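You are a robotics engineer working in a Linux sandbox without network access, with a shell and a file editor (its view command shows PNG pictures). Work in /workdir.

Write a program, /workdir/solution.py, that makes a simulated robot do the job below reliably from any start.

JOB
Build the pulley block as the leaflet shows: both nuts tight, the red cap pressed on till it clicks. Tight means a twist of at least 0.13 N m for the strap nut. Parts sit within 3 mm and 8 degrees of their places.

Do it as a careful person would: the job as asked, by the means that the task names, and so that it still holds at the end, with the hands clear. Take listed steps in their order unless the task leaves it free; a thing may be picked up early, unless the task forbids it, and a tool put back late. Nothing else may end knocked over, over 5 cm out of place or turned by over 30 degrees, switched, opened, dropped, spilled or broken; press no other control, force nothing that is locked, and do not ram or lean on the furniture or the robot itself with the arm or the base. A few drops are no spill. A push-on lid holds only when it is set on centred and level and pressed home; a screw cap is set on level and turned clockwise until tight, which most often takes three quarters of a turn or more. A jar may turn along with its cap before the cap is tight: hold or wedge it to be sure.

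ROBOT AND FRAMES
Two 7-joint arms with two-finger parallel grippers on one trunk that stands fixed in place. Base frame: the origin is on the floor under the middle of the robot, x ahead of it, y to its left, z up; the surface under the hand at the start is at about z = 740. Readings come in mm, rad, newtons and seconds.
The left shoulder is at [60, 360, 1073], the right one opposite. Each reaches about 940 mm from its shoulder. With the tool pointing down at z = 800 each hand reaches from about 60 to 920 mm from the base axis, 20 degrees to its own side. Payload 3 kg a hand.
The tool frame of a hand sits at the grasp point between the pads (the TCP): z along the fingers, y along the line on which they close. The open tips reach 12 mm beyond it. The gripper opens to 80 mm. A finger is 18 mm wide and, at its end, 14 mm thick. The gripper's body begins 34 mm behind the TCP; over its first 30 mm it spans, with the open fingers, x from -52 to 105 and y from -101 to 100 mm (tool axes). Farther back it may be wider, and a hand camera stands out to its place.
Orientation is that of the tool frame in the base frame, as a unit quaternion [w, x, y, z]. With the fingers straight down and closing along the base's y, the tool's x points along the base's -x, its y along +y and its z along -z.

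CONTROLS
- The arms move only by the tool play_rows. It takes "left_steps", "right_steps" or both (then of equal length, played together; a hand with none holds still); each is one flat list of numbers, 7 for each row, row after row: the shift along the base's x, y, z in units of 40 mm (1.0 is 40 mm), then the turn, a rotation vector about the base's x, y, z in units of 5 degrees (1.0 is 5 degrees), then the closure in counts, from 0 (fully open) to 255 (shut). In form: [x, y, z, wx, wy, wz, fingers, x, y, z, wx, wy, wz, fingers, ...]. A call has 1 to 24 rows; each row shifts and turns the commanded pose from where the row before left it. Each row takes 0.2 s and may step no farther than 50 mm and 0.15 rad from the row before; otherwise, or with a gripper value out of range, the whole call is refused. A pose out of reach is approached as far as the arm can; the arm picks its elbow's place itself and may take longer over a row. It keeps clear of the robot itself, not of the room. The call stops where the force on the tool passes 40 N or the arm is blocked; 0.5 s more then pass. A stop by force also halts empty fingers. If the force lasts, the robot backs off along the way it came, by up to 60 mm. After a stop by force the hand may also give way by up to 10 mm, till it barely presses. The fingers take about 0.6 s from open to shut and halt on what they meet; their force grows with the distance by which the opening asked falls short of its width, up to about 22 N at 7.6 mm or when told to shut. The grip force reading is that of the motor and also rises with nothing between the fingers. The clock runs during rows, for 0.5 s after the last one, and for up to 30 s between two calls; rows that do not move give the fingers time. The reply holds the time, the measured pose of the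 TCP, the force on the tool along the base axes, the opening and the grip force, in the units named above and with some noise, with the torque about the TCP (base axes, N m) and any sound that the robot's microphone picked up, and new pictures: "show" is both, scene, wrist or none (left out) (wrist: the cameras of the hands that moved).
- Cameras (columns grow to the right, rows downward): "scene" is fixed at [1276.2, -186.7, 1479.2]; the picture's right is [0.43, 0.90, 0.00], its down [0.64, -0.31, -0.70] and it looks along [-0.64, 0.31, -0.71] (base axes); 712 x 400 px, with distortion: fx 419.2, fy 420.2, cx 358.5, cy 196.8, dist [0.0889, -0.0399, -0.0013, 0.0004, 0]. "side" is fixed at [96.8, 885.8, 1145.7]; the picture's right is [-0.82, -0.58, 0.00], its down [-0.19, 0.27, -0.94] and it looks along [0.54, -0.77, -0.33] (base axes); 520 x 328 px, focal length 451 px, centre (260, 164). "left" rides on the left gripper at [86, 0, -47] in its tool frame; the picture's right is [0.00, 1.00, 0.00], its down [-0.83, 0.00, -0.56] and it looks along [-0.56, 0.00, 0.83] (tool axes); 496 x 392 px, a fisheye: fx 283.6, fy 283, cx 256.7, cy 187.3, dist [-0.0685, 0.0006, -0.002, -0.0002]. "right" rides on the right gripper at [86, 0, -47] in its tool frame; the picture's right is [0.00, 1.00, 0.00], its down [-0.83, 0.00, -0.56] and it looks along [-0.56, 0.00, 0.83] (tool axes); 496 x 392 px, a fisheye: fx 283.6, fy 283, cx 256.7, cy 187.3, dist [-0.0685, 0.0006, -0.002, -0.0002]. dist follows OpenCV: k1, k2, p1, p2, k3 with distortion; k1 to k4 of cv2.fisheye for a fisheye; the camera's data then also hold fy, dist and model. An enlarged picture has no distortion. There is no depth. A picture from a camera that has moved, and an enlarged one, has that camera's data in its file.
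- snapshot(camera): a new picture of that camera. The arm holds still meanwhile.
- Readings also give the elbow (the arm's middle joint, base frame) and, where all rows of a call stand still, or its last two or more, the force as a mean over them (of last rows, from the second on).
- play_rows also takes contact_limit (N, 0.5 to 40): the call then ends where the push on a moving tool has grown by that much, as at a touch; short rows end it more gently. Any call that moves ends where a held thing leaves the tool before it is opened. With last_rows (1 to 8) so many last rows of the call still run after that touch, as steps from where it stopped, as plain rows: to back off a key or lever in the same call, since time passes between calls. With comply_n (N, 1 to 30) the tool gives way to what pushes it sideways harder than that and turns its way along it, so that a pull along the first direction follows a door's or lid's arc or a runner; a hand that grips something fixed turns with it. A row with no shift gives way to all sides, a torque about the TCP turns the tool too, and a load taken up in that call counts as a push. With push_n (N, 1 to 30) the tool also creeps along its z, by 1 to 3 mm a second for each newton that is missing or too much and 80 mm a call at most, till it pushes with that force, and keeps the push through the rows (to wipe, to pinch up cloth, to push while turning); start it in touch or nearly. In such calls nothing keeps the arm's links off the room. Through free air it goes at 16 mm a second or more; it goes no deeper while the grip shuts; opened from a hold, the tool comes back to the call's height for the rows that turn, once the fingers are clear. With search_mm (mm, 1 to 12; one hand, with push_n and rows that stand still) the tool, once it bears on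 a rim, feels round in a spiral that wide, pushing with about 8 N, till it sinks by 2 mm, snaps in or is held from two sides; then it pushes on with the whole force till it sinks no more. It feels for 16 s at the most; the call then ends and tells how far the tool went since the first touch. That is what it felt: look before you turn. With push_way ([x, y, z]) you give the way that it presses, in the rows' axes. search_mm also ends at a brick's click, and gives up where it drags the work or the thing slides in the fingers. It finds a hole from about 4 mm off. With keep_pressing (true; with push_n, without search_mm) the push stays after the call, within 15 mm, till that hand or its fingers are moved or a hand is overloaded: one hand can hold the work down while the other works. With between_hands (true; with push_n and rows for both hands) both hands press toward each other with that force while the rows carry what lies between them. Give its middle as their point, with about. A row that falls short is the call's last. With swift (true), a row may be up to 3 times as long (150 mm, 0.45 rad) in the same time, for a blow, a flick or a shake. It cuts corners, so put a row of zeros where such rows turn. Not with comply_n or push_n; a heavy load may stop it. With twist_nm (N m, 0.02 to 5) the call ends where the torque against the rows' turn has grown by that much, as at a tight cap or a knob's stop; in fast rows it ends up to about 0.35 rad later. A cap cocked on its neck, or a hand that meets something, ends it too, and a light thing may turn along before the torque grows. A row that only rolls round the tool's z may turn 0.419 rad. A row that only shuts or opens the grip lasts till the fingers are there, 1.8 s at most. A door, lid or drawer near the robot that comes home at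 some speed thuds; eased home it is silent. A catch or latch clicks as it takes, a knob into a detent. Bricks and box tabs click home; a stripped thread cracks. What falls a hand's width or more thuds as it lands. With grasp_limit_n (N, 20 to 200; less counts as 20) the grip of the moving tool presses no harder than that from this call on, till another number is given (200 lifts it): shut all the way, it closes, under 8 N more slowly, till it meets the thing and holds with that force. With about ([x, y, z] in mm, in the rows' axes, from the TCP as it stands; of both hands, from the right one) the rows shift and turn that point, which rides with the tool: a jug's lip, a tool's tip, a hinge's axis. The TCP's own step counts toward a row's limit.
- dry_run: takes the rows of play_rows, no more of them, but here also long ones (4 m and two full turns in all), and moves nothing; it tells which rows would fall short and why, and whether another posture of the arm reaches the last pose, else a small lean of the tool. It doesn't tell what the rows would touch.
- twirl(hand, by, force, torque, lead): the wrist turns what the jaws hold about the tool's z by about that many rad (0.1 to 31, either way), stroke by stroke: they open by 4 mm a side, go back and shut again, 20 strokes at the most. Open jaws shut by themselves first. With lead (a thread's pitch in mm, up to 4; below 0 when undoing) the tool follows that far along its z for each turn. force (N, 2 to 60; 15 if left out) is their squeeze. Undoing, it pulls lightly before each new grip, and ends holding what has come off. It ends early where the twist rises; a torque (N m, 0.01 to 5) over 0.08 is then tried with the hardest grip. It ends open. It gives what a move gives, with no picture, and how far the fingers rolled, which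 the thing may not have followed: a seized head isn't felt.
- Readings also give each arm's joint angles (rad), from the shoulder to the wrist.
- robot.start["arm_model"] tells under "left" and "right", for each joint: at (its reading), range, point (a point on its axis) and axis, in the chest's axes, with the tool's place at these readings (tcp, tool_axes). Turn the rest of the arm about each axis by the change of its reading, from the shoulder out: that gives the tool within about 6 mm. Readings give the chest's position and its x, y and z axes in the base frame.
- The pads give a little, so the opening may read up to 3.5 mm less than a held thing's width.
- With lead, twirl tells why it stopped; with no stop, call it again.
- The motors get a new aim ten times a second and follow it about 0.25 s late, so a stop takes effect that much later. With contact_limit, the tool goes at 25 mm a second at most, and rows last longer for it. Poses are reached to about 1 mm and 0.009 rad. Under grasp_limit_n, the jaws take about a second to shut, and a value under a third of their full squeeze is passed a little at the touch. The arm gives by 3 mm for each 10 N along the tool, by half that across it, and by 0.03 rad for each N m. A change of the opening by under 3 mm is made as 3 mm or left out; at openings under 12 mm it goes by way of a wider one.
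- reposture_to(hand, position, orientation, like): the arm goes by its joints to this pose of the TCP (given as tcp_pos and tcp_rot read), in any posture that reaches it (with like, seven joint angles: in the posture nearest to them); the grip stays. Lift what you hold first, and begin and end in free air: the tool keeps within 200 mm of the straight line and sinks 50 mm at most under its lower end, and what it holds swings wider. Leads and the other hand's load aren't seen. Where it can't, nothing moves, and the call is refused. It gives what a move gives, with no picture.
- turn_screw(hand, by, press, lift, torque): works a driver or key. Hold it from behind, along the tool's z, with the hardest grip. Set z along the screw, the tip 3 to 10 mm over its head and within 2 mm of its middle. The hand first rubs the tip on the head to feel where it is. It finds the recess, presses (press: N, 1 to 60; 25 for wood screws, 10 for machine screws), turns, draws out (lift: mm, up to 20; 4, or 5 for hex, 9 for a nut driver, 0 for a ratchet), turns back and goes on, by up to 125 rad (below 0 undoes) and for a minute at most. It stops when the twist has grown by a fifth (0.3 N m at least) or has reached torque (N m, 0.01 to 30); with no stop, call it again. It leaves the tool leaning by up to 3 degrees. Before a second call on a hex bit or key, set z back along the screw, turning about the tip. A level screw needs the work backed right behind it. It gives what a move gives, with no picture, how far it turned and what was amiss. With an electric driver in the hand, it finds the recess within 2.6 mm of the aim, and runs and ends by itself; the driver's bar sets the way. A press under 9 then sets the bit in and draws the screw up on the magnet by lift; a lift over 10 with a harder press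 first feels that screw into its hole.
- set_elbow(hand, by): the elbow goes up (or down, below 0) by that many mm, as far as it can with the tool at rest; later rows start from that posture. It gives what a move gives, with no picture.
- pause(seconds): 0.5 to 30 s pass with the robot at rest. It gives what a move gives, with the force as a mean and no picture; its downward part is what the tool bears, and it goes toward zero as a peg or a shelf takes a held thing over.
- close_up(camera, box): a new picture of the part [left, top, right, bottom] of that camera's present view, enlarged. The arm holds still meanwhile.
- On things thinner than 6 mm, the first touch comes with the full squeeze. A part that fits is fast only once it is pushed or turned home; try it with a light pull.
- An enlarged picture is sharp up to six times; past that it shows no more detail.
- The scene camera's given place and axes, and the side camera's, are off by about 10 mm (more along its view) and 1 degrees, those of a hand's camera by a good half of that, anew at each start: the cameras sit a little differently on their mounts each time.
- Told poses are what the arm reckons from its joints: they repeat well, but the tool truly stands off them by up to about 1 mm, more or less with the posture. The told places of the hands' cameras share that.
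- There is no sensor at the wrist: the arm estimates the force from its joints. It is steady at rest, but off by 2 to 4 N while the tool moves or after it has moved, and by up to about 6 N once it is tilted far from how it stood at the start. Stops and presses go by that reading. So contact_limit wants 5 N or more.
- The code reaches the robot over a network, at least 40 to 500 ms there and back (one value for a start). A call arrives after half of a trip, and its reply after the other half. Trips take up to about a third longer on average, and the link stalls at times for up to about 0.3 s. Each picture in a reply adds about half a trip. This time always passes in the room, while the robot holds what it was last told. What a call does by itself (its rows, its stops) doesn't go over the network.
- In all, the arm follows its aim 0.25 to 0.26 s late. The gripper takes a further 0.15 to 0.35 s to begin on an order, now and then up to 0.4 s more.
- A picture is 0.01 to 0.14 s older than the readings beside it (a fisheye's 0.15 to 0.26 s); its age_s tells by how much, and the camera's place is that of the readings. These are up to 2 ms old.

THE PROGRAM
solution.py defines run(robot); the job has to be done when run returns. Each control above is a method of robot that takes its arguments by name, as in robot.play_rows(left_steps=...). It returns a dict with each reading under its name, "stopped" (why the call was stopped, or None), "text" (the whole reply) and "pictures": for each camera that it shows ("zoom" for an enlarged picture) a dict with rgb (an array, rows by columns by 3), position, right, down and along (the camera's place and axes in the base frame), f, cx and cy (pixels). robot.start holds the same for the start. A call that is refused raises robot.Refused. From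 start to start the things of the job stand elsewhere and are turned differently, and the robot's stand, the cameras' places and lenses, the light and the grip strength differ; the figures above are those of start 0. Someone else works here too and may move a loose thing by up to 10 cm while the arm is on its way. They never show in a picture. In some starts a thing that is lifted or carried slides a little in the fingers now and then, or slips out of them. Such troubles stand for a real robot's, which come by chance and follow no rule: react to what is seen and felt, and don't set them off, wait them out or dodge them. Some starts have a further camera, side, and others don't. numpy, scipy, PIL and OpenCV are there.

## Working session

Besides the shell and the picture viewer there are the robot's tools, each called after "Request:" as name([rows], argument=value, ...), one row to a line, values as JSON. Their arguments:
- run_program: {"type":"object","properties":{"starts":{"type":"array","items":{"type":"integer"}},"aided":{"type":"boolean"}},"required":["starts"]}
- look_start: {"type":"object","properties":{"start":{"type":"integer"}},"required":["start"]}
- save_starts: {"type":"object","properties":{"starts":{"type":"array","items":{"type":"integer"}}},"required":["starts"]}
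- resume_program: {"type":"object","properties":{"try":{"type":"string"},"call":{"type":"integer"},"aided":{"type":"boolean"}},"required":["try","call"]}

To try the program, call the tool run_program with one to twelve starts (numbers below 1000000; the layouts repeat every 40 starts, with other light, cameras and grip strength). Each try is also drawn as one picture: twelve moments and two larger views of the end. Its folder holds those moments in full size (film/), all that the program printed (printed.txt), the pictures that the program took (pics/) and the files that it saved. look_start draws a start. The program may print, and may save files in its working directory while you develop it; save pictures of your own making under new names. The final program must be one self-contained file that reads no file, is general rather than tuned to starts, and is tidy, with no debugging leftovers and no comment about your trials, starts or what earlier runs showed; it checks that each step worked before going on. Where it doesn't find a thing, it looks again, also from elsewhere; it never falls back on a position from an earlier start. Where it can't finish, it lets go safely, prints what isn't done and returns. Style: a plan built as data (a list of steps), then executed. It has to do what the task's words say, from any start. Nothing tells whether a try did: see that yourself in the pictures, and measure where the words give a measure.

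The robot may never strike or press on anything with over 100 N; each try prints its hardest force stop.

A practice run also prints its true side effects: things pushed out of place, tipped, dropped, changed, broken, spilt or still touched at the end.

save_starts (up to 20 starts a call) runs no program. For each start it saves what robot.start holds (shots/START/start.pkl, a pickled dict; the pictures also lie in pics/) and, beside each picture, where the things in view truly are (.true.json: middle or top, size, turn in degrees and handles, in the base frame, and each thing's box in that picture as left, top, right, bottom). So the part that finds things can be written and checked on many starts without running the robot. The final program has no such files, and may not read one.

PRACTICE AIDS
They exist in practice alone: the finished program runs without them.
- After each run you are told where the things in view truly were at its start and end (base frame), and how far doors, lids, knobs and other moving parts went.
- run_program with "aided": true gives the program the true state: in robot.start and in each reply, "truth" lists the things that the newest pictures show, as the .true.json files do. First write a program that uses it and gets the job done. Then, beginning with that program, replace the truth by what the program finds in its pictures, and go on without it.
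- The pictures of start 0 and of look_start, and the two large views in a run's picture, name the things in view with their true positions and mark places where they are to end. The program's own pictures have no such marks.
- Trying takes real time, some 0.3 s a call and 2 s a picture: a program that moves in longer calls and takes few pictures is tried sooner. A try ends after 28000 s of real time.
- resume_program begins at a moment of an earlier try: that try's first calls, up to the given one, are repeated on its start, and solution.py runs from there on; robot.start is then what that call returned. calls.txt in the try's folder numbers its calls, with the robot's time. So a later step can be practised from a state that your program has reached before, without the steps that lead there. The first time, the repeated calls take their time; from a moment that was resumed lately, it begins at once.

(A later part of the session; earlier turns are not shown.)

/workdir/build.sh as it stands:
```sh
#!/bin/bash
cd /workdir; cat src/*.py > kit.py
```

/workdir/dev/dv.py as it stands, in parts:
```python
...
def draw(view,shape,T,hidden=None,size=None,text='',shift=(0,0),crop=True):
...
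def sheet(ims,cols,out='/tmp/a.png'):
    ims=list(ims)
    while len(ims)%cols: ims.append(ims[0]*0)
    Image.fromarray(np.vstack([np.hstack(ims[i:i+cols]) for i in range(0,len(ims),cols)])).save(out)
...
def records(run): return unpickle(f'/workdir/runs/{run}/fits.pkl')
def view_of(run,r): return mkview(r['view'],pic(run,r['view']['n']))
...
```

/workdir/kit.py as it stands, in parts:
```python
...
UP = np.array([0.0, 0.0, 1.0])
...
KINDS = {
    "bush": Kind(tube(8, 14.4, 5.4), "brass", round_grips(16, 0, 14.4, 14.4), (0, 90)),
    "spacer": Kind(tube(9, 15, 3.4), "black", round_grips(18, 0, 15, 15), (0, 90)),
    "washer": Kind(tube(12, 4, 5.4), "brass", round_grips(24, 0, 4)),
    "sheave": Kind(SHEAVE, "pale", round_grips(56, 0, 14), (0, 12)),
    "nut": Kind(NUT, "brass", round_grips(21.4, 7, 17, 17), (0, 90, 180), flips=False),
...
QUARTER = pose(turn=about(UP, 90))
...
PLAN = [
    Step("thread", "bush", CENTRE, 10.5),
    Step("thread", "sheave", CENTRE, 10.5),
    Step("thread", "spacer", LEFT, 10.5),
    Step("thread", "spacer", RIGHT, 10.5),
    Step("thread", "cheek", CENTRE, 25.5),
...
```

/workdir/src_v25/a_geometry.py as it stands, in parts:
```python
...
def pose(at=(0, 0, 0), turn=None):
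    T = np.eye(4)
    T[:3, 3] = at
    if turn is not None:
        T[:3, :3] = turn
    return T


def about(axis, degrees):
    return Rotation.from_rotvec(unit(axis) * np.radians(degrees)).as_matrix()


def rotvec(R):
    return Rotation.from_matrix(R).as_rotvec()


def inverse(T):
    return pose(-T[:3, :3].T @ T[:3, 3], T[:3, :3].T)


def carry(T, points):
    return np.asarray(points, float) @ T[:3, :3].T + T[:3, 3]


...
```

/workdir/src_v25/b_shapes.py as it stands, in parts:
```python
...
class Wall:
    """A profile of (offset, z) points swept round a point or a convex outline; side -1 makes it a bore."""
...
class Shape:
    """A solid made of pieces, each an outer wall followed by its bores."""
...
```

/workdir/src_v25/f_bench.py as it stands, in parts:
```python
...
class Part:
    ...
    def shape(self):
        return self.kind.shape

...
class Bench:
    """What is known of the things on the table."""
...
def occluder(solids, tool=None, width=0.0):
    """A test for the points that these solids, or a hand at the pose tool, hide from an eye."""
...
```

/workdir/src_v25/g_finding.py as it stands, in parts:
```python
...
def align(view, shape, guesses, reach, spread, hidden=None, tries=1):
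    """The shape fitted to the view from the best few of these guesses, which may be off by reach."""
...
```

```bash
cd /workdir && cat src/a_geometry.py src/b_shapes.py src/d_vision.py
```

```text
"""Builds the pulley block of the leaflet with two arms and their hand cameras.

Lengths are in mm and poses are 4 x 4 matrices. The frame of a part has its origin in the middle of its
underside and its z along its bore.
"""
import contextlib
import functools
import itertools
from collections import Counter
from dataclasses import dataclass, field, replace

import cv2
import numpy as np
from scipy.spatial import ConvexHull, KDTree
from scipy.spatial.transform import Rotation

# ---------------------------------------------------------------- poses

UP = np.array([0.0, 0.0, 1.0])


def unit(v):
    v = np.asarray(v, float)
    return v / np.maximum(np.linalg.norm(v, axis=-1, keepdims=True), 1e-12)


def pose(at=(0, 0, 0), turn=None):
    T = np.eye(4)
    T[:3, 3] = at
    if turn is not None:
        T[:3, :3] = turn
    return T


def about(axis, degrees):
    return Rotation.from_rotvec(unit(axis) * np.radians(degrees)).as_matrix()


def rotvec(R):
    return Rotation.from_matrix(R).as_rotvec()


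def inverse(T):
    return pose(-T[:3, :3].T @ T[:3, 3], T[:3, :3].T)


def carry(T, points):
    return np.asarray(points, float) @ T[:3, :3].T + T[:3, 3]


def carry_all(poses, points):
    """The points as each of a stack of poses carries them."""
    return points @ poses[:, :3, :3].transpose(0, 2, 1) + poses[:, None, :3, 3]


def shifted(T, by):
    moved = np.array(T)
    moved[..., :3, 3] += by
    return moved


def twisted(T, twist):
    """T shifted by the first three numbers and turned about its origin by the last three."""
    return pose(T[:3, 3] + twist[:3], Rotation.from_rotvec(twist[3:]).as_matrix() @ T[:3, :3])


def offset_from(start, end):
    """The twist that takes one pose to another."""
    return np.r_[end[:3, 3] - start[:3, 3], rotvec(end[:3, :3] @ start[:3, :3].T)]


def turn_between(a, b):
    """The angle between two poses, or between stacks of poses."""
    return np.degrees(np.arccos(np.clip(((a[..., :3, :3] * b[..., :3, :3]).sum((-2, -1)) - 1) / 2, -1, 1)))


def levelled(T, height):
    return pose([*T[:2, 3], height], about(UP, heading(T[:3, 0])))


def swing(a, b):
    """The shortest turn that takes direction a to direction b."""
    axis = np.cross(a, b)
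    if np.linalg.norm(axis) < 1e-9:
        axis = np.cross(a, [0.3, 0.5, 0.8])
    return about(axis, angle(a, b))


def angle(a, b):
    return float(np.degrees(np.arccos(np.clip(unit(a) @ unit(b), -1, 1))))


def heading(v):
    return np.degrees(np.arctan2(v[..., 1], v[..., 0]))


def lean(T):
    """The angle between the tool's z and straight down, for a pose or a stack of poses."""
    return np.degrees(np.arccos(np.clip(-T[..., 2, 2], -1, 1)))


def wrap(degrees, period=360):
    return (degrees + period / 2) % period - period / 2


def hand_turn(yaw=0.0, pitch=0.0, roll=0.0):
    """Fingers down with the camera toward the robot; a positive pitch lowers the camera."""
    return about(UP, yaw) @ about((1, 0, 0), roll) @ about((0, -1, 0), pitch) @ np.diag([-1.0, 1.0, -1.0])


# ---------------------------------------------------------------- shapes


class Wall:
    """A profile of (offset, z) points swept round a point or a convex outline; side -1 makes it a bore."""

    def __init__(self, profile, at=(0, 0), outline=None, side=1, creases=True):
        self.offset, self.z = np.array(profile, float).T
        self.at, self.side, self.creases, self.outline = np.array(at, float), side, creases, outline
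        if outline is None:
            turns = np.linspace(0, 2 * np.pi, 36 if self.offset.max() < 15 else 72, endpoint=False)
            self.outward = np.c_[np.cos(turns), np.sin(turns)]
            self.path = 0 * self.outward + self.at
        else:
            along = unit(np.roll(outline, -1, 0) - np.roll(outline, 1, 0))
            self.outward = np.c_[along[:, 1], -along[:, 0]]
            self.path = outline + self.at
        self.support = (self.path * self.outward).sum(1)

    def gap(self, points):
        if self.outline is None:
            out = np.hypot(points[..., 0] - self.at[0], points[..., 1] - self.at[1])
        else:
            out = (points[..., :2] @ self.outward[::2].T - self.support[::2]).max(-1)
        return self.side * (out - np.interp(points[..., 2], self.z, self.offset))

    def samples(self):
        """Rows of point, tangent, the normals of the two faces that meet there, and whether they form a crease."""
        out = np.c_[self.outward, np.zeros(len(self.path))]
        along = np.cross(UP, out)
        rings = [np.c_[self.path + o * self.outward, np.full(len(out), z)] for o, z in zip(self.offset, self.z)]
        slopes = unit(np.c_[np.diff(self.z), -np.diff(self.offset)]) * self.side
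        faces = [0 * out - UP] + [a * out + b * UP for a, b in slopes] + [0 * out + UP]
        rows = []
        for ring, below, above in zip(rings, faces, faces[1:]):
            crease = self.creases & ((below * above).sum(1) < 0.9)
            if np.ptp(ring[:, 0]):
                rows.append(np.c_[ring, along, below, above, crease])
        for low, high, face in zip(rings, rings[1:], faces[1:]):
            count = int(np.linalg.norm(high[0] - low[0]) / 1.2) if self.side > 0 else 0
            before, after = face + np.roll(face, 1, 0), face + np.roll(face, -1, 0)
            for share in (np.arange(count) + 0.5) / max(count, 1):
                rows.append(np.c_[low + share * (high - low), unit(high - low), before, after, np.zeros(len(out))])
        return np.vstack(rows)


class Shape:
    """A solid made of pieces, each an outer wall followed by its bores."""

    def __init__(self, *pieces):
        self.pieces = pieces
        rows = np.vstack([wall.samples() for piece in pieces for wall in piece])
        self.points, self.tangents, self.face_a, self.face_b = (rows[:, k:k + 3] for k in (0, 3, 6, 9))
        self.crease = rows[:, 12] > 0
        self.low, self.high = self.points.min(0), self.points.max(0)
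        self.middle = (self.low + self.high) / 2
        self.radius = np.linalg.norm(self.points - self.middle, axis=1).max()
        outer = [piece[0].samples()[:, :3] for piece in pieces]
        self.hulls = [points[ConvexHull(points).vertices] for points in outer]
        outer = np.vstack(outer)
        self.skin = outer[np.unique(np.round(outer / 3), axis=0, return_index=True)[1]]

    def gap(self, points):
        """Roughly the distance to the solid, below zero inside."""
        z = points[..., 2]
        return np.min([np.max([piece[0].z[0] - z, z - piece[0].z[-1]] + [wall.gap(points) for wall in piece], 0)
                       for piece in self.pieces], 0)

    def edges(self, eye):
        """Points and tangents of the creases and contours that can be seen from eye."""
        sight = eye - self.points
        a, b = (self.face_a * sight).sum(1) > 0, (self.face_b * sight).sum(1) > 0
        keep = np.flatnonzero((a != b) | (self.crease & a))
        steps = np.geomspace(0.4, 2 * self.radius, 14)
        rays = self.points[keep, None] + unit(sight[keep])[:, None] * steps[:, None]
        keep = keep[self.gap(rays).min(1) > -0.1]
        return self.points[keep], self.tangents[keep]


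def barrel(radius, height, chamfer, at=(0, 0)):
    return Wall([(radius - chamfer, 0), (radius, chamfer), (radius, height - chamfer), (radius - chamfer, height)], at)


def bore(radius, height, chamfer, at=(0, 0)):
    return Wall([(radius + chamfer, 0), (radius, chamfer), (radius, height - chamfer), (radius + chamfer, height)],
                at, side=-1)


def evenly(outline, count=96):
    closed = np.vstack([outline, outline[:1]])
    run = np.r_[0, np.cumsum(np.linalg.norm(np.diff(closed, axis=0), axis=1))]
    at = np.linspace(0, run[-1], count, endpoint=False)
    return np.c_[np.interp(at, run, closed[:, 0]), np.interp(at, run, closed[:, 1])]


def mirrored(*corners, count=96):
    """The outline whose corners in the first quadrant are given, anticlockwise."""
    half = np.vstack([corners, np.array(corners)[::-1] * [-1, 1]])
    return evenly(np.vstack([half, -half]), count)


def oval(half_length, half_width, power):
    t = np.linspace(0, 2 * np.pi, 720, endpoint=False)
    c = np.c_[np.cos(t), np.sin(t)]
    return evenly(np.sign(c) * np.abs(c) ** (2 / power) * [half_length, half_width])


def stadium(half_length, radius):
    t = np.linspace(0, 2 * np.pi, 180, endpoint=False) + 0.01
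    return evenly(np.c_[radius * np.cos(t) + np.sign(np.cos(t)) * (half_length - radius), radius * np.sin(t)])


# ---------------------------------------------------------------- pictures

BINS = 8


def camera_pose(picture):
    u, _, vt = np.linalg.svd(np.array([picture["right"], picture["down"], picture["along"]], float).T)
    return pose(picture["position"], u @ vt)


class View:
    """A picture, with the camera's told pose corrected by mount."""

    def __init__(self, picture, mount=np.eye(4)):
        self.told = camera_pose(picture)
        self.pose = self.told @ mount
        self.focal = np.array([picture["f"], picture.get("fy", picture["f"])], float)
        self.centre = np.array([picture["cx"], picture["cy"]], float)
        self.model, self.dist = picture.get("model"), picture.get("dist")
        self.rgb = np.ascontiguousarray(picture["rgb"][..., :3])
        self.size = np.array(self.rgb.shape[1::-1])
        self.forget()

    @property
    def eye(self):
        return self.pose[:3, 3]

    def project(self, points):
        q = carry(inverse(self.pose), points)
        if self.model == "fisheye":
            r = np.hypot(q[..., 0], q[..., 1]) + 1e-9
            t = np.arctan2(r, q[..., 2])
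            flat = q[..., :2] * (t * np.polyval([*self.dist[::-1], 1], t * t) / r)[..., None]
        else:
            flat = q[..., :2] / np.maximum(q[..., 2:], 1e-3)
        return flat * self.focal + self.centre

    def ground(self, pixels, height):
        """Where the rays of these pixels of an enlarged picture meet a level plane."""
        rays = np.c_[(pixels - self.centre) / self.focal, np.ones(len(pixels))] @ self.pose[:3, :3].T
        return self.eye + rays * (height - self.eye[2]) / np.minimum(rays[:, 2:], -1e-3)

    def inside(self, pixels, border=2):
        return ((pixels > border) & (pixels < self.size - 1 - border)).all(-1)

    def rates(self, points):
        """How the pixels of these points move with them: an array of 2 x 3 matrices."""
        here = self.project(points)
        return np.stack([self.project(points + 0.01 * axis) - here for axis in np.eye(3)], -1) / 0.01

    def scale(self, point):
        """Pixels for each mm at this point."""
        return float(np.linalg.svd(self.rates(np.array([point], float))[0], compute_uv=False)[1])

    def colours(self, points):
        pixels = self.project(points).astype(np.float32)
        flat = pixels.reshape(-1, pixels.shape[-2], 2)
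        return cv2.remap(self.rgb, flat, None, cv2.INTER_LINEAR).reshape(*pixels.shape[:-1], 3)

    def gradients(self):
        """The structure tensor of the log colours (trace, and the doubled direction as a vector), in units of grain."""
        if self.slopes is None:
            image = cv2.GaussianBlur(np.log(self.rgb.astype(np.float32) + 30), (0, 0), 1.0)
            gx, gy = (cv2.Scharr(image, cv2.CV_32F, dx, 1 - dx, scale=1 / 32) for dx in (1, 0))
            tensor = np.dstack([(gx * gx + gy * gy).sum(2), (gx * gx - gy * gy).sum(2), 2 * (gx * gy).sum(2)])
            self.slopes = tensor / max(12 * float(np.median(tensor[..., 0])), 4e-4)
        return self.slopes

    def forget(self):
        self.slopes = self.layers = None

    def ridges(self):
        """Thin edges: how sure each is, and the direction across it."""
        tensor = self.gradients()
        power = np.hypot(tensor[..., 1], tensor[..., 2])
        way = np.arctan2(tensor[..., 2], tensor[..., 1]) / 2
        grid = np.dstack(np.meshgrid(*(np.arange(n, dtype=np.float32) for n in self.size)))
        step = np.dstack([np.cos(way), np.sin(way)])
        sure = power / (power + 1)
        for sign in (1, -1):
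            sure *= power >= cv2.remap(power, grid + sign * step, None, cv2.INTER_LINEAR)
        return sure, way

    def edge_maps(self, shrink):
        """For each direction, how near an edge of that direction is (0 to 255), at 1 / shrink of the resolution."""
        if self.layers is None:
            sure, way = self.ridges()
            self.layers = [(255 * sure * np.cos(way - k * np.pi / BINS) ** 12).astype(np.uint8) for k in range(BINS)]
        maps = [cv2.dilate(layer, np.ones((shrink, shrink), np.uint8))[::shrink, ::shrink] for layer in self.layers]
        return np.array([np.maximum(layer, cv2.dilate(layer, np.ones((3, 3), np.uint8)) // 3 * 2) for layer in maps])


def model_edges(view, shape, T, hidden=None):
    """The model's edge points that this view should show, with their pixels and the normals there."""
    points, tangents = shape.edges(carry(inverse(T), view.eye))
    points, tangents = carry(T, points), tangents @ T[:3, :3].T
    if hidden is not None:
        keep = ~hidden(view.eye, points)
        points, tangents = points[keep], tangents[keep]
    pixels = view.project(points)
    along = unit(view.project(points + 0.01 * tangents) - pixels)
    return points, pixels, np.c_[-along[:, 1], along[:, 0]]


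def spot(view, shape, guesses, reach, hidden=None, grain=0.4):
    """Slides the model's edges over the picture, up to reach from each guess; (score, pose), the best first."""
    scale = view.scale(carry(guesses[0], shape.middle))
    shrink = max(1, int(round(grain * scale)))
    far = int(np.ceil(reach * scale / shrink))
    pad = 2 * far + 1
    maps = np.pad(view.edge_maps(shrink), ((0, 0), (pad, pad), (pad, pad)))
    windows = np.lib.stride_tricks.sliding_window_view(maps, (pad, pad), (1, 2))
    found = []
    for T in guesses:
        _, pixels, normals = model_edges(view, shape, T, hidden)
        if len(pixels) < 12:
            continue
        some = np.linspace(0, len(pixels) - 1, min(len(pixels), 160)).astype(int)
        corner = np.clip(np.round(pixels[some] / shrink).astype(int) + pad - far, 0, np.array(windows.shape[2:0:-1]) - 1)
        bins = np.round(np.arctan2(normals[some, 1], normals[some, 0]) / np.pi * BINS).astype(int) % BINS
        score = windows[bins, corner[:, 1], corner[:, 0]].sum(0, np.uint16) / (255 * len(some))
        row, column = np.unravel_index(score.argmax(), score.shape)
        found.append((float(score.max()), T, (np.array([column, row]) - far) * shrink))
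    return sorted(found, key=lambda item: -item[0])


def slid(view, T, point, shift, normal=UP):
    """T moved across normal so that the picture of point moves by shift."""
    target = view.project(point) + shift
    moved = np.array(point, float)
    for _ in range(3):
        rates = np.vstack([view.rates(moved[None])[0], normal])
        moved += np.linalg.solve(rates, np.r_[target - view.project(moved), 0])
    return shifted(T, moved - point)


def crests(view, pixels, normals, reach):
    """Offsets along each normal, and how surely a like-turned edge lies at each."""
    steps = np.arange(-reach, reach + 1, dtype=float)
    line = (pixels[:, None] + normals[:, None] * steps[:, None]).astype(np.float32)
    tensor = cv2.remap(view.gradients(), line, None, cv2.INTER_LINEAR)
    doubled = np.c_[normals[:, 0] ** 2 - normals[:, 1] ** 2, 2 * normals[:, 0] * normals[:, 1]]
    aligned = np.maximum((tensor[..., 1:] * doubled[:, None]).sum(-1), 0)
    height = np.sqrt(aligned)
    before, here, after = height[:, :-2], height[:, 1:-1], height[:, 2:]
    power = aligned[:, 1:-1]
    sure = ((here > before) & (here >= after)) * power / (power + 1) * (power / (tensor[:, 1:-1, 0] + 1e-6)) ** 2
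    return steps[1:-1] + np.clip(0.5 * (after - before) / (2 * here - before - after + 1e-9), -0.5, 0.5), sure


@dataclass
class Fit:
    """A pose, with the pixels of the model's edge points, the directions across them and how surely each is shown."""
    pose: np.ndarray
    edges: np.ndarray = field(default_factory=lambda: np.zeros((1, 4)))
    scale: float = 1.0
    mount: np.ndarray = None

    @property
    def support(self):
        return self.edges[:, 3].mean()

    @property
    def weakest(self):
        """The support in the direction that has least."""
        shares = np.cos(self.edges[:, 2] - np.arange(BINS)[:, None] * np.pi / BINS) ** 4
        return (shares @ self.edges[:, 3] / shares.sum(1)).min()

    @property
    def evidence(self):
        """How much of the picture's edges the pose explains; model edges that lie together count once."""
        pixels = self.edges[:, :2]
        crowding = KDTree(pixels).query_ball_point(pixels, 1.2 * self.scale, return_length=True)
        return ((self.edges[:, 3] - 0.25) / crowding).sum()


def best_founded(fits):
    return max(fits, key=lambda fit: fit.evidence)


def fit_edges(views, shape, T, spread, shifts=None, hidden=None, mount_spread=None, widths=(0.7, 0.5, 0.35, 0.25)):
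    """Fits the pose to the edges in the views.

    spread is the doubt in T (three lengths, three angles in degrees, about the shape's middle). Each view may sit
    a little off, as the arm's told pose does; with mount_spread the camera's mount is fitted as well.
    """
    start = centre = T @ pose(shape.middle)
    to_origin = pose(-shape.middle)
    shifts = np.zeros((len(views), 2)) if shifts is None else np.array(shifts, float)
    scales = [view.scale(centre[:3, 3]) for view in views]
    mount = first_mount = inverse(views[0].told) @ views[0].pose
    to_radians = np.repeat([1, np.pi / 180], 3)
    doubt = np.r_[spread * to_radians, (mount_spread or [1e-4] * 6) * to_radians, np.repeat(scales, 2) * 0.12]
    finest = [max(0.1, 0.9 / scale) for scale in scales]
    for width in [*widths, 0.17, 0.12, 0, 0, 0]:
        error = np.r_[offset_from(start, centre), offset_from(first_mount, mount), shifts.ravel()]
        normal_matrix, pull = np.diag(doubt ** -2.0), -error / doubt ** 2
        edges = []
        for k, (view, scale) in enumerate(zip(views, scales)):
            points, pixels, normals = model_edges(view, shape, centre @ to_origin, hidden)
            pixels = pixels + shifts[k]
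            keep = view.inside(pixels)
            if keep.sum() < 8:
                return Fit(T)
            points, pixels, normals = points[keep], pixels[keep], normals[keep]
            sigma = max(width, finest[k]) * scale
            offsets, sure = crests(view, pixels, normals, int(3 * sigma) + 2)
            weights = sure * np.exp(-0.5 * (offsets / sigma) ** 2)
            total = weights.sum(1)
            target = (weights * offsets).sum(1) / (total + 1e-9)
            shown = (sure * np.exp(-0.125 * (offsets / sigma) ** 2)).max(1)
            edges.append(np.c_[pixels, np.arctan2(normals[:, 1], normals[:, 0]), shown])
            rate = np.einsum("nij,ni->nj", view.rates(points), normals)
            rows = np.zeros((len(points), len(doubt)))
            rows[:, :6] = np.c_[rate, np.cross(points - centre[:3, 3], rate)]
            rows[:, 6:12] = -np.c_[rate @ view.told[:3, :3], np.cross(points - view.eye, rate) @ view.told[:3, :3]]
            rows[:, 12 + 2 * k:14 + 2 * k] = normals
            weight = total / (total + 0.15) / (1.5 * sigma) ** 2
            normal_matrix += rows.T @ (rows * weight[:, None])
            pull += rows.T @ (weight * target)
        step = np.linalg.solve(normal_matrix, pull)
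        centre = twisted(centre, step[:6])
        shifts += step[12:].reshape(-1, 2)
        if mount_spread:
            mount = twisted(mount, step[6:12])
            for view in views:
                view.pose = view.told @ mount
    return Fit(centre @ to_origin, np.vstack(edges), scales[0], mount)


def fit_mount(views, shape, T, reach):
    """Fits the camera's mount to views from several sides of one fixed thing, whose height is known."""
    middle, seen = carry(T, shape.middle), []
    for view in views:
        sight = unit(middle - view.eye)
        guesses = [shifted(T, depth * sight) for depth in np.arange(-reach, reach + 1, 6)]
        _, guess, shift = spot(view, shape, guesses, reach, grain=1.2)[0]
        seen.append(carry(slid(view, guess, carry(guess, shape.middle), shift, sight), shape.middle) - middle)
    rows = np.vstack([np.c_[np.eye(3), -view.pose[:3, :3]] for view in views] + [np.diag([0, 0, 9, 0.2, 0.2, 0.2])])
    solved = np.linalg.lstsq(rows, np.r_[np.ravel(seen), np.zeros(6)], rcond=None)[0]
    T = shifted(T, solved[:3] * [1, 1, 0])
    for view in views:
        view.pose = view.pose @ pose(solved[3:])
    shifts = [spot(view, shape, [T], 4, grain=0.8)[0][2] for view in views]
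    return fit_edges(views, shape, T, [5, 5, 0.08, 0.3, 0.3, 2], shifts, mount_spread=[5, 5, 5, 0.7, 0.7, 0.7],
                     widths=(1.5, 1.5, 1, 1, 0.7, 0.5, 0.35, 0.25))
```

```bash
cd /workdir && cat src/g_finding.py | sed -n 1,75p; cat > /tmp/v.py <<'E'
from dv import *
import copy
def lifted(wall,z):
    return Wall(np.c_[wall.offset,wall.z+z],wall.at,wall.outline)
TOWER=Shape(*([lifted(KINDS[s.name].shape.pieces[0][0],s.seat)] for s in PLAN if KINDS[s.name].flat))
ims=[]
for run in ('030_start54','030_start43','030_start55'):
  R=records(run); st=[r for r in R if r['ctx']=='state'][0]; jig=st['mat']@QUARTER; done=set()
  for r in R:
    if r['ctx'] in('inspect','pins') and int(r['step'].split()[0])>=16 and r['view']['n'] not in done:
        done.add(r['view']['n']); v=view_of(run,r)
        b=Bench(st['mat']); 
        hid=occluder([],*r['hidden'][1:])
        g=[jig@pose(turn=about(UP,y)) for y in range(-8,9,2)]
        f=align(v,TOWER,g,6,[3,3,2,2,2,3],hid)
        o=inverse(jig)@f.pose
        t='%d %s %.2f'%(v.n,r['ctx'],f.support); print(run,r['step'],t,o[:3,3],'top',carry(o,[0,0,80]),np.degrees(rotvec(o[:3,:3])))
        ims.append(draw(v,TOWER,f.pose,hid,size=260,text=t,crop=False))
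sheet(ims[:24],6)
E
./py /tmp/v.py
```

```text
# ---------------------------------------------------------------- finding things

SURE, CERTAIN = 0.55, 0.64  # the scores from which a part counts as recognised, and is no longer doubted


def greenness(colours):
    logs = np.log(colours.astype(np.float32) + 10)
    return logs[..., 1] - logs[..., 0]


def find_mat(views):
    """The pose of the mat, and how well a green patch of its size fills it (1 at best)."""
    cell, best = 5.0, (None, -1.0)
    flat = np.dstack(np.meshgrid(np.arange(150, 1250, cell), np.arange(-800, 800, cell), 0)).reshape(320, -1, 3)
    size = tuple(int(2 * half / cell) for half in MAT_HALF)
    for yaw in np.arange(-21, 22, 1.5):
        grid, green = carry(pose((0, 0, MAT_TOP), about(UP, yaw)), flat), []
        for view in views:
            pixels = view.project(grid)
            shown = view.inside(pixels) & (np.linalg.norm((pixels - view.centre) / view.focal, axis=-1) < 0.9)
            green.append(np.where(shown, np.clip(8 * greenness(view.colours(grid)), -1, 1), np.nan))
        filled = cv2.blur(np.nan_to_num(np.fmax.reduce(green)), size, borderType=cv2.BORDER_CONSTANT)
        at = np.unravel_index(filled.argmax(), filled.shape)
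        best = max(best, (pose(grid[at], about(UP, yaw)), float(filled[at])), key=lambda item: item[1])
    return best


def silhouette(view, hulls):
    mask = np.zeros(view.size[::-1], np.uint8)
    for hull in hulls:
        pixels = view.project(hull)
        if view.inside(pixels, -100).any():
            outline = cv2.convexHull(np.clip(pixels, -2000, 2000).astype(np.int32))
            cv2.fillConvexPoly(mask, outline, 1)
            cv2.polylines(mask, [outline], True, 1, int(3 * view.scale(hull.mean(0))) + 1)
    return mask > 0


def knots(view, bench):
    """Where edges of all directions crowd that no known thing explains: (strength, view, pixel)."""
    scale = view.scale(view.ground(view.size[None] / 2, MAT_TOP)[0])
    sure, way = view.ridges()
    bare = cv2.erode(np.uint8(cv2.GaussianBlur(greenness(view.rgb), (0, 0), 1) > 0.1), np.ones((5, 5))) > 0
    sure = sure * ((sure > 0.35) & ~bare & ~silhouette(view, bench.hulls(bench.solids())))
    spread = cv2.GaussianBlur(np.dstack([sure, sure * np.cos(2 * way), sure * np.sin(2 * way)]), (0, 0), 5 * scale)
    crowd = scale * (spread[..., 0] - np.hypot(spread[..., 1], spread[..., 2]))
    pixels = np.argwhere((crowd > 0.08) & (crowd >= cv2.dilate(crowd, np.ones((21, 21)))))[:, ::-1]
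    x, y = carry(inverse(bench.mat), view.ground(pixels, MAT_TOP))[:, :2].T
    on_leaflet = (x > LEAFLET[0, 3] + 5) & (np.abs(y) < LEAFLET_SIZE[0] + 0.25 * (x - LEAFLET[0, 3]) + 15)
    margin = np.minimum(pixels, view.size - pixels).min(1) / scale
    near = np.linalg.norm(view.ground(pixels, MAT_TOP) - view.eye, axis=1) < 340
    keep = (margin > 8) & (x > KNOWN[0, 0]) & (x < KNOWN[1, 0]) & near & ~on_leaflet
    view.forget()
    return [(crowd[pixel[1], pixel[0]] * min(1, room / 40), view, pixel) for pixel, room in zip(pixels[keep], margin[keep])]


def resting_poses(kind, point, floor, leaning=False):
    """The ways in which a part may lie with its middle over point; with leaning, also propped up on something."""
    lies, poses = [(tilt, 0) for tilt in kind.rests], []
    if leaning and kind.round:
        lies = [(tilt, 0) for tilt in np.arange(0, 91 if kind.flips else 181, 22.5)]
    elif leaning and not kind.flat:
        lies += [(-15, 0), (20, 0), (0, -22), (0, 22)]
    for tilt, roll in lies:
        count = max(int(np.ceil(36 * np.sin(np.radians(tilt)))), 1) if kind.round else 36
        twofold = kind.flat or kind.round and kind.flips and tilt == 90
        for yaw in np.arange(0, 180 if twofold else 360, 360 / count):
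            R = about(UP, yaw) @ about((0, 1, 0), tilt) @ about((1, 0, 0), roll)
            poses.append(pose([*(point - R @ kind.shape.middle)[:2], floor - (kind.shape.skin @ R[2]).min()], R))
    return poses


def colour_fits(view, part, hidden=None):
    inner = carry(part.pose, part.shape.skin + 0.12 * (part.shape.middle - part.shape.skin))
030_start54 16 nut 208 pins 0.67 [ 2.16  1.31 -0.77] top [ 0.34  1.   79.21] [ 0.2  -1.31  1.05]
030_start54 16 nut 210 pins 0.63 [ 2.7   2.57 -0.48] top [ 1.84  2.44 79.51] [ 0.09 -0.61  0.21]
030_start54 16 nut 211 inspect 0.55 [-2.57  0.63 -0.86] top [-2.03 -0.87 79.13] [ 1.07  0.42 -3.5 ]
030_start54 16 nut 212 inspect 0.55 [-1.12  1.61 -0.62] top [-1.97  1.98 79.38] [-0.25 -0.61 -3.45]
030_start54 16 nut 213 inspect 0.55 [-1.7   0.95 -0.61] top [-0.79 -0.7  79.36] [ 1.17  0.69 -3.43]
030_start54 16 nut 214 inspect 0.59 [-1.85  1.54  0.14] top [-1.06  0.48 80.13] [ 0.73  0.61 -6.04]
030_start54 17 nut 220 pins 0.62 [1.65 2.2  0.65] top [ 1.43  1.21 80.64] [ 0.72 -0.12 -6.  ]
030_start54 17 nut 222 pins 0.00 [0. 0. 0.] top [ 0.  0. 80.] [ 0.  0. -8.]
030_start54 17 nut 224 pins 0.00 [0. 0. 0.] top [ 0.  0. 80.] [ 0.  0. -8.]
030_start43 16 nut 133 pins 0.72 [-0.17  0.23 -0.55] top [-1.06  0.36 79.45] [-0.09 -0.64 -0.48]
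030_start43 16 nut 134 inspect 0.61 [-1.14  0.12 -0.37] top [ 0.66  0.64 79.61] [-0.43  1.27 -5.12]
030_start43 17 nut 138 pins 0.65 [0.43 1.5  0.33] top [ 0.67  0.76 80.33] [ 0.52  0.2  -5.39]
030_start43 17 nut 140 pins 0.65 [-1.14  1.02  0.33] top [-1.02  0.46 80.33] [ 0.39  0.1  -5.32]
030_start43 17 nut 141 inspect 0.65 [ 0.    1.63 -1.02] top [ 0.42  0.55 78.97] [ 0.76  0.32 -4.3 ]
030_start43 18 washer 145 pins 0.70 [ 0.73 -0.14  0.72] top [ 0.33 -0.56 80.72] [ 0.31 -0.28 -4.27]
030_start43 18 washer 146 inspect 0.64 [ 2.98 -0.28  1.32] top [ 0.46 -0.4  81.28] [ 0.15 -1.8  -3.95]
030_start43 19 cap 150 pins 0.62 [-1.89 -0.14  0.77] top [-0.48  0.65 80.76] [-0.6   0.99 -4.21]
030_start43 19 cap 151 inspect 0.64 [ 0.65 -0.11 -0.85] top [-0.11  0.5  79.14] [-0.42 -0.56 -4.23]
030_start43 19 cap 152 inspect 0.62 [-0.28  0.58 -0.3 ] top [-0.39  0.23 79.7 ] [ 0.26 -0.07 -4.29]
030_start43 19 cap 153 inspect 0.63 [-0.26  0.73 -0.77] top [ 0.28  0.53 79.23] [0.15 0.38 1.45]
030_start55 16 nut 134 pins 0.65 [-1.89  0.9   0.43] top [ 0.2   0.45 80.4 ] [ 0.32  1.5  -0.18]
030_start55 16 nut 135 inspect 0.52 [ 1.42 -1.97 -1.89] top [-1.07 -0.35 78.05] [-1.09 -1.83 -4.5 ]
030_start55 17 nut 139 pins 0.66 [-0.14  0.45 -0.03] top [ 0.61  0.18 79.97] [ 0.17  0.54 -5.63]
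030_start55 17 nut 140 inspect 0.61 [-0.6   0.78 -0.1 ] top [-0.25  0.16 79.89] [ 0.43  0.27 -5.8 ]
030_start55 18 washer 144 pins 0.65 [0.31 0.03 0.28] top [-0.47 -0.17 80.27] [ 0.17 -0.55 -5.76]
030_start55 18 washer 145 inspect 0.53 [ 0.94 -0.3   0.56] top [ 1.25 -0.2  80.56] [-0.08  0.21 -6.22]
030_start55 19 cap 149 pins 0.61 [-1.16  0.28  0.25] top [-0.39  0.08 80.24] [ 0.11  0.57 -6.06]
030_start55 19 cap 150 inspect 0.55 [ 0.01 -1.85 -1.04] top [ 0.44 -0.21 78.94] [-1.19  0.26 -5.5 ]
030_start55 19 cap 151 inspect 0.60 [-0.4   0.22 -0.76] top [-0.6  -0.06 79.24] [ 0.21 -0.13 -5.86]
030_start55 19 cap 152 inspect 0.58 [ 1.1  -1.66  0.75] top [ 0.42 -0.31 80.73] [-0.97 -0.49 -0.02]
030_start55 19 cap 153 inspect 0.54 [-0.76 -1.64  0.3 ] top [ 0.05  0.03 80.28] [-1.19  0.6   1.7 ]
030_start55 19 cap 154 inspect 0.57 [-0.3  -1.48  0.77] top [-0.27  0.02 80.76] [-1.08  0.03  0.36]
```

View /tmp/a.png

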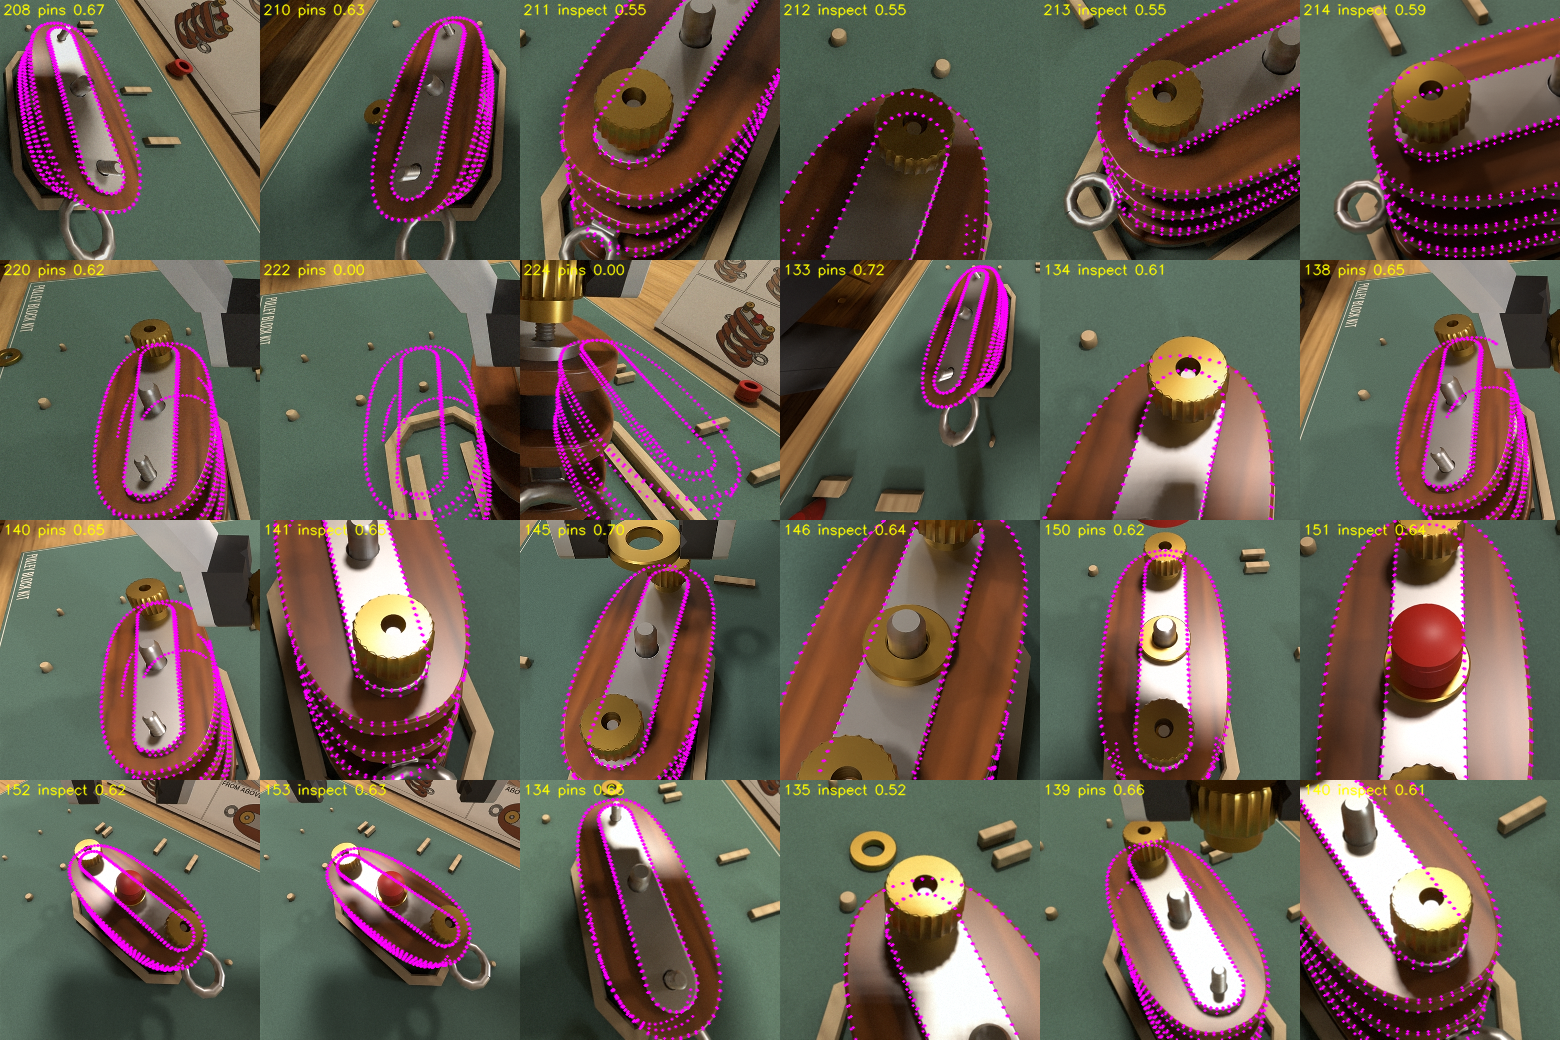

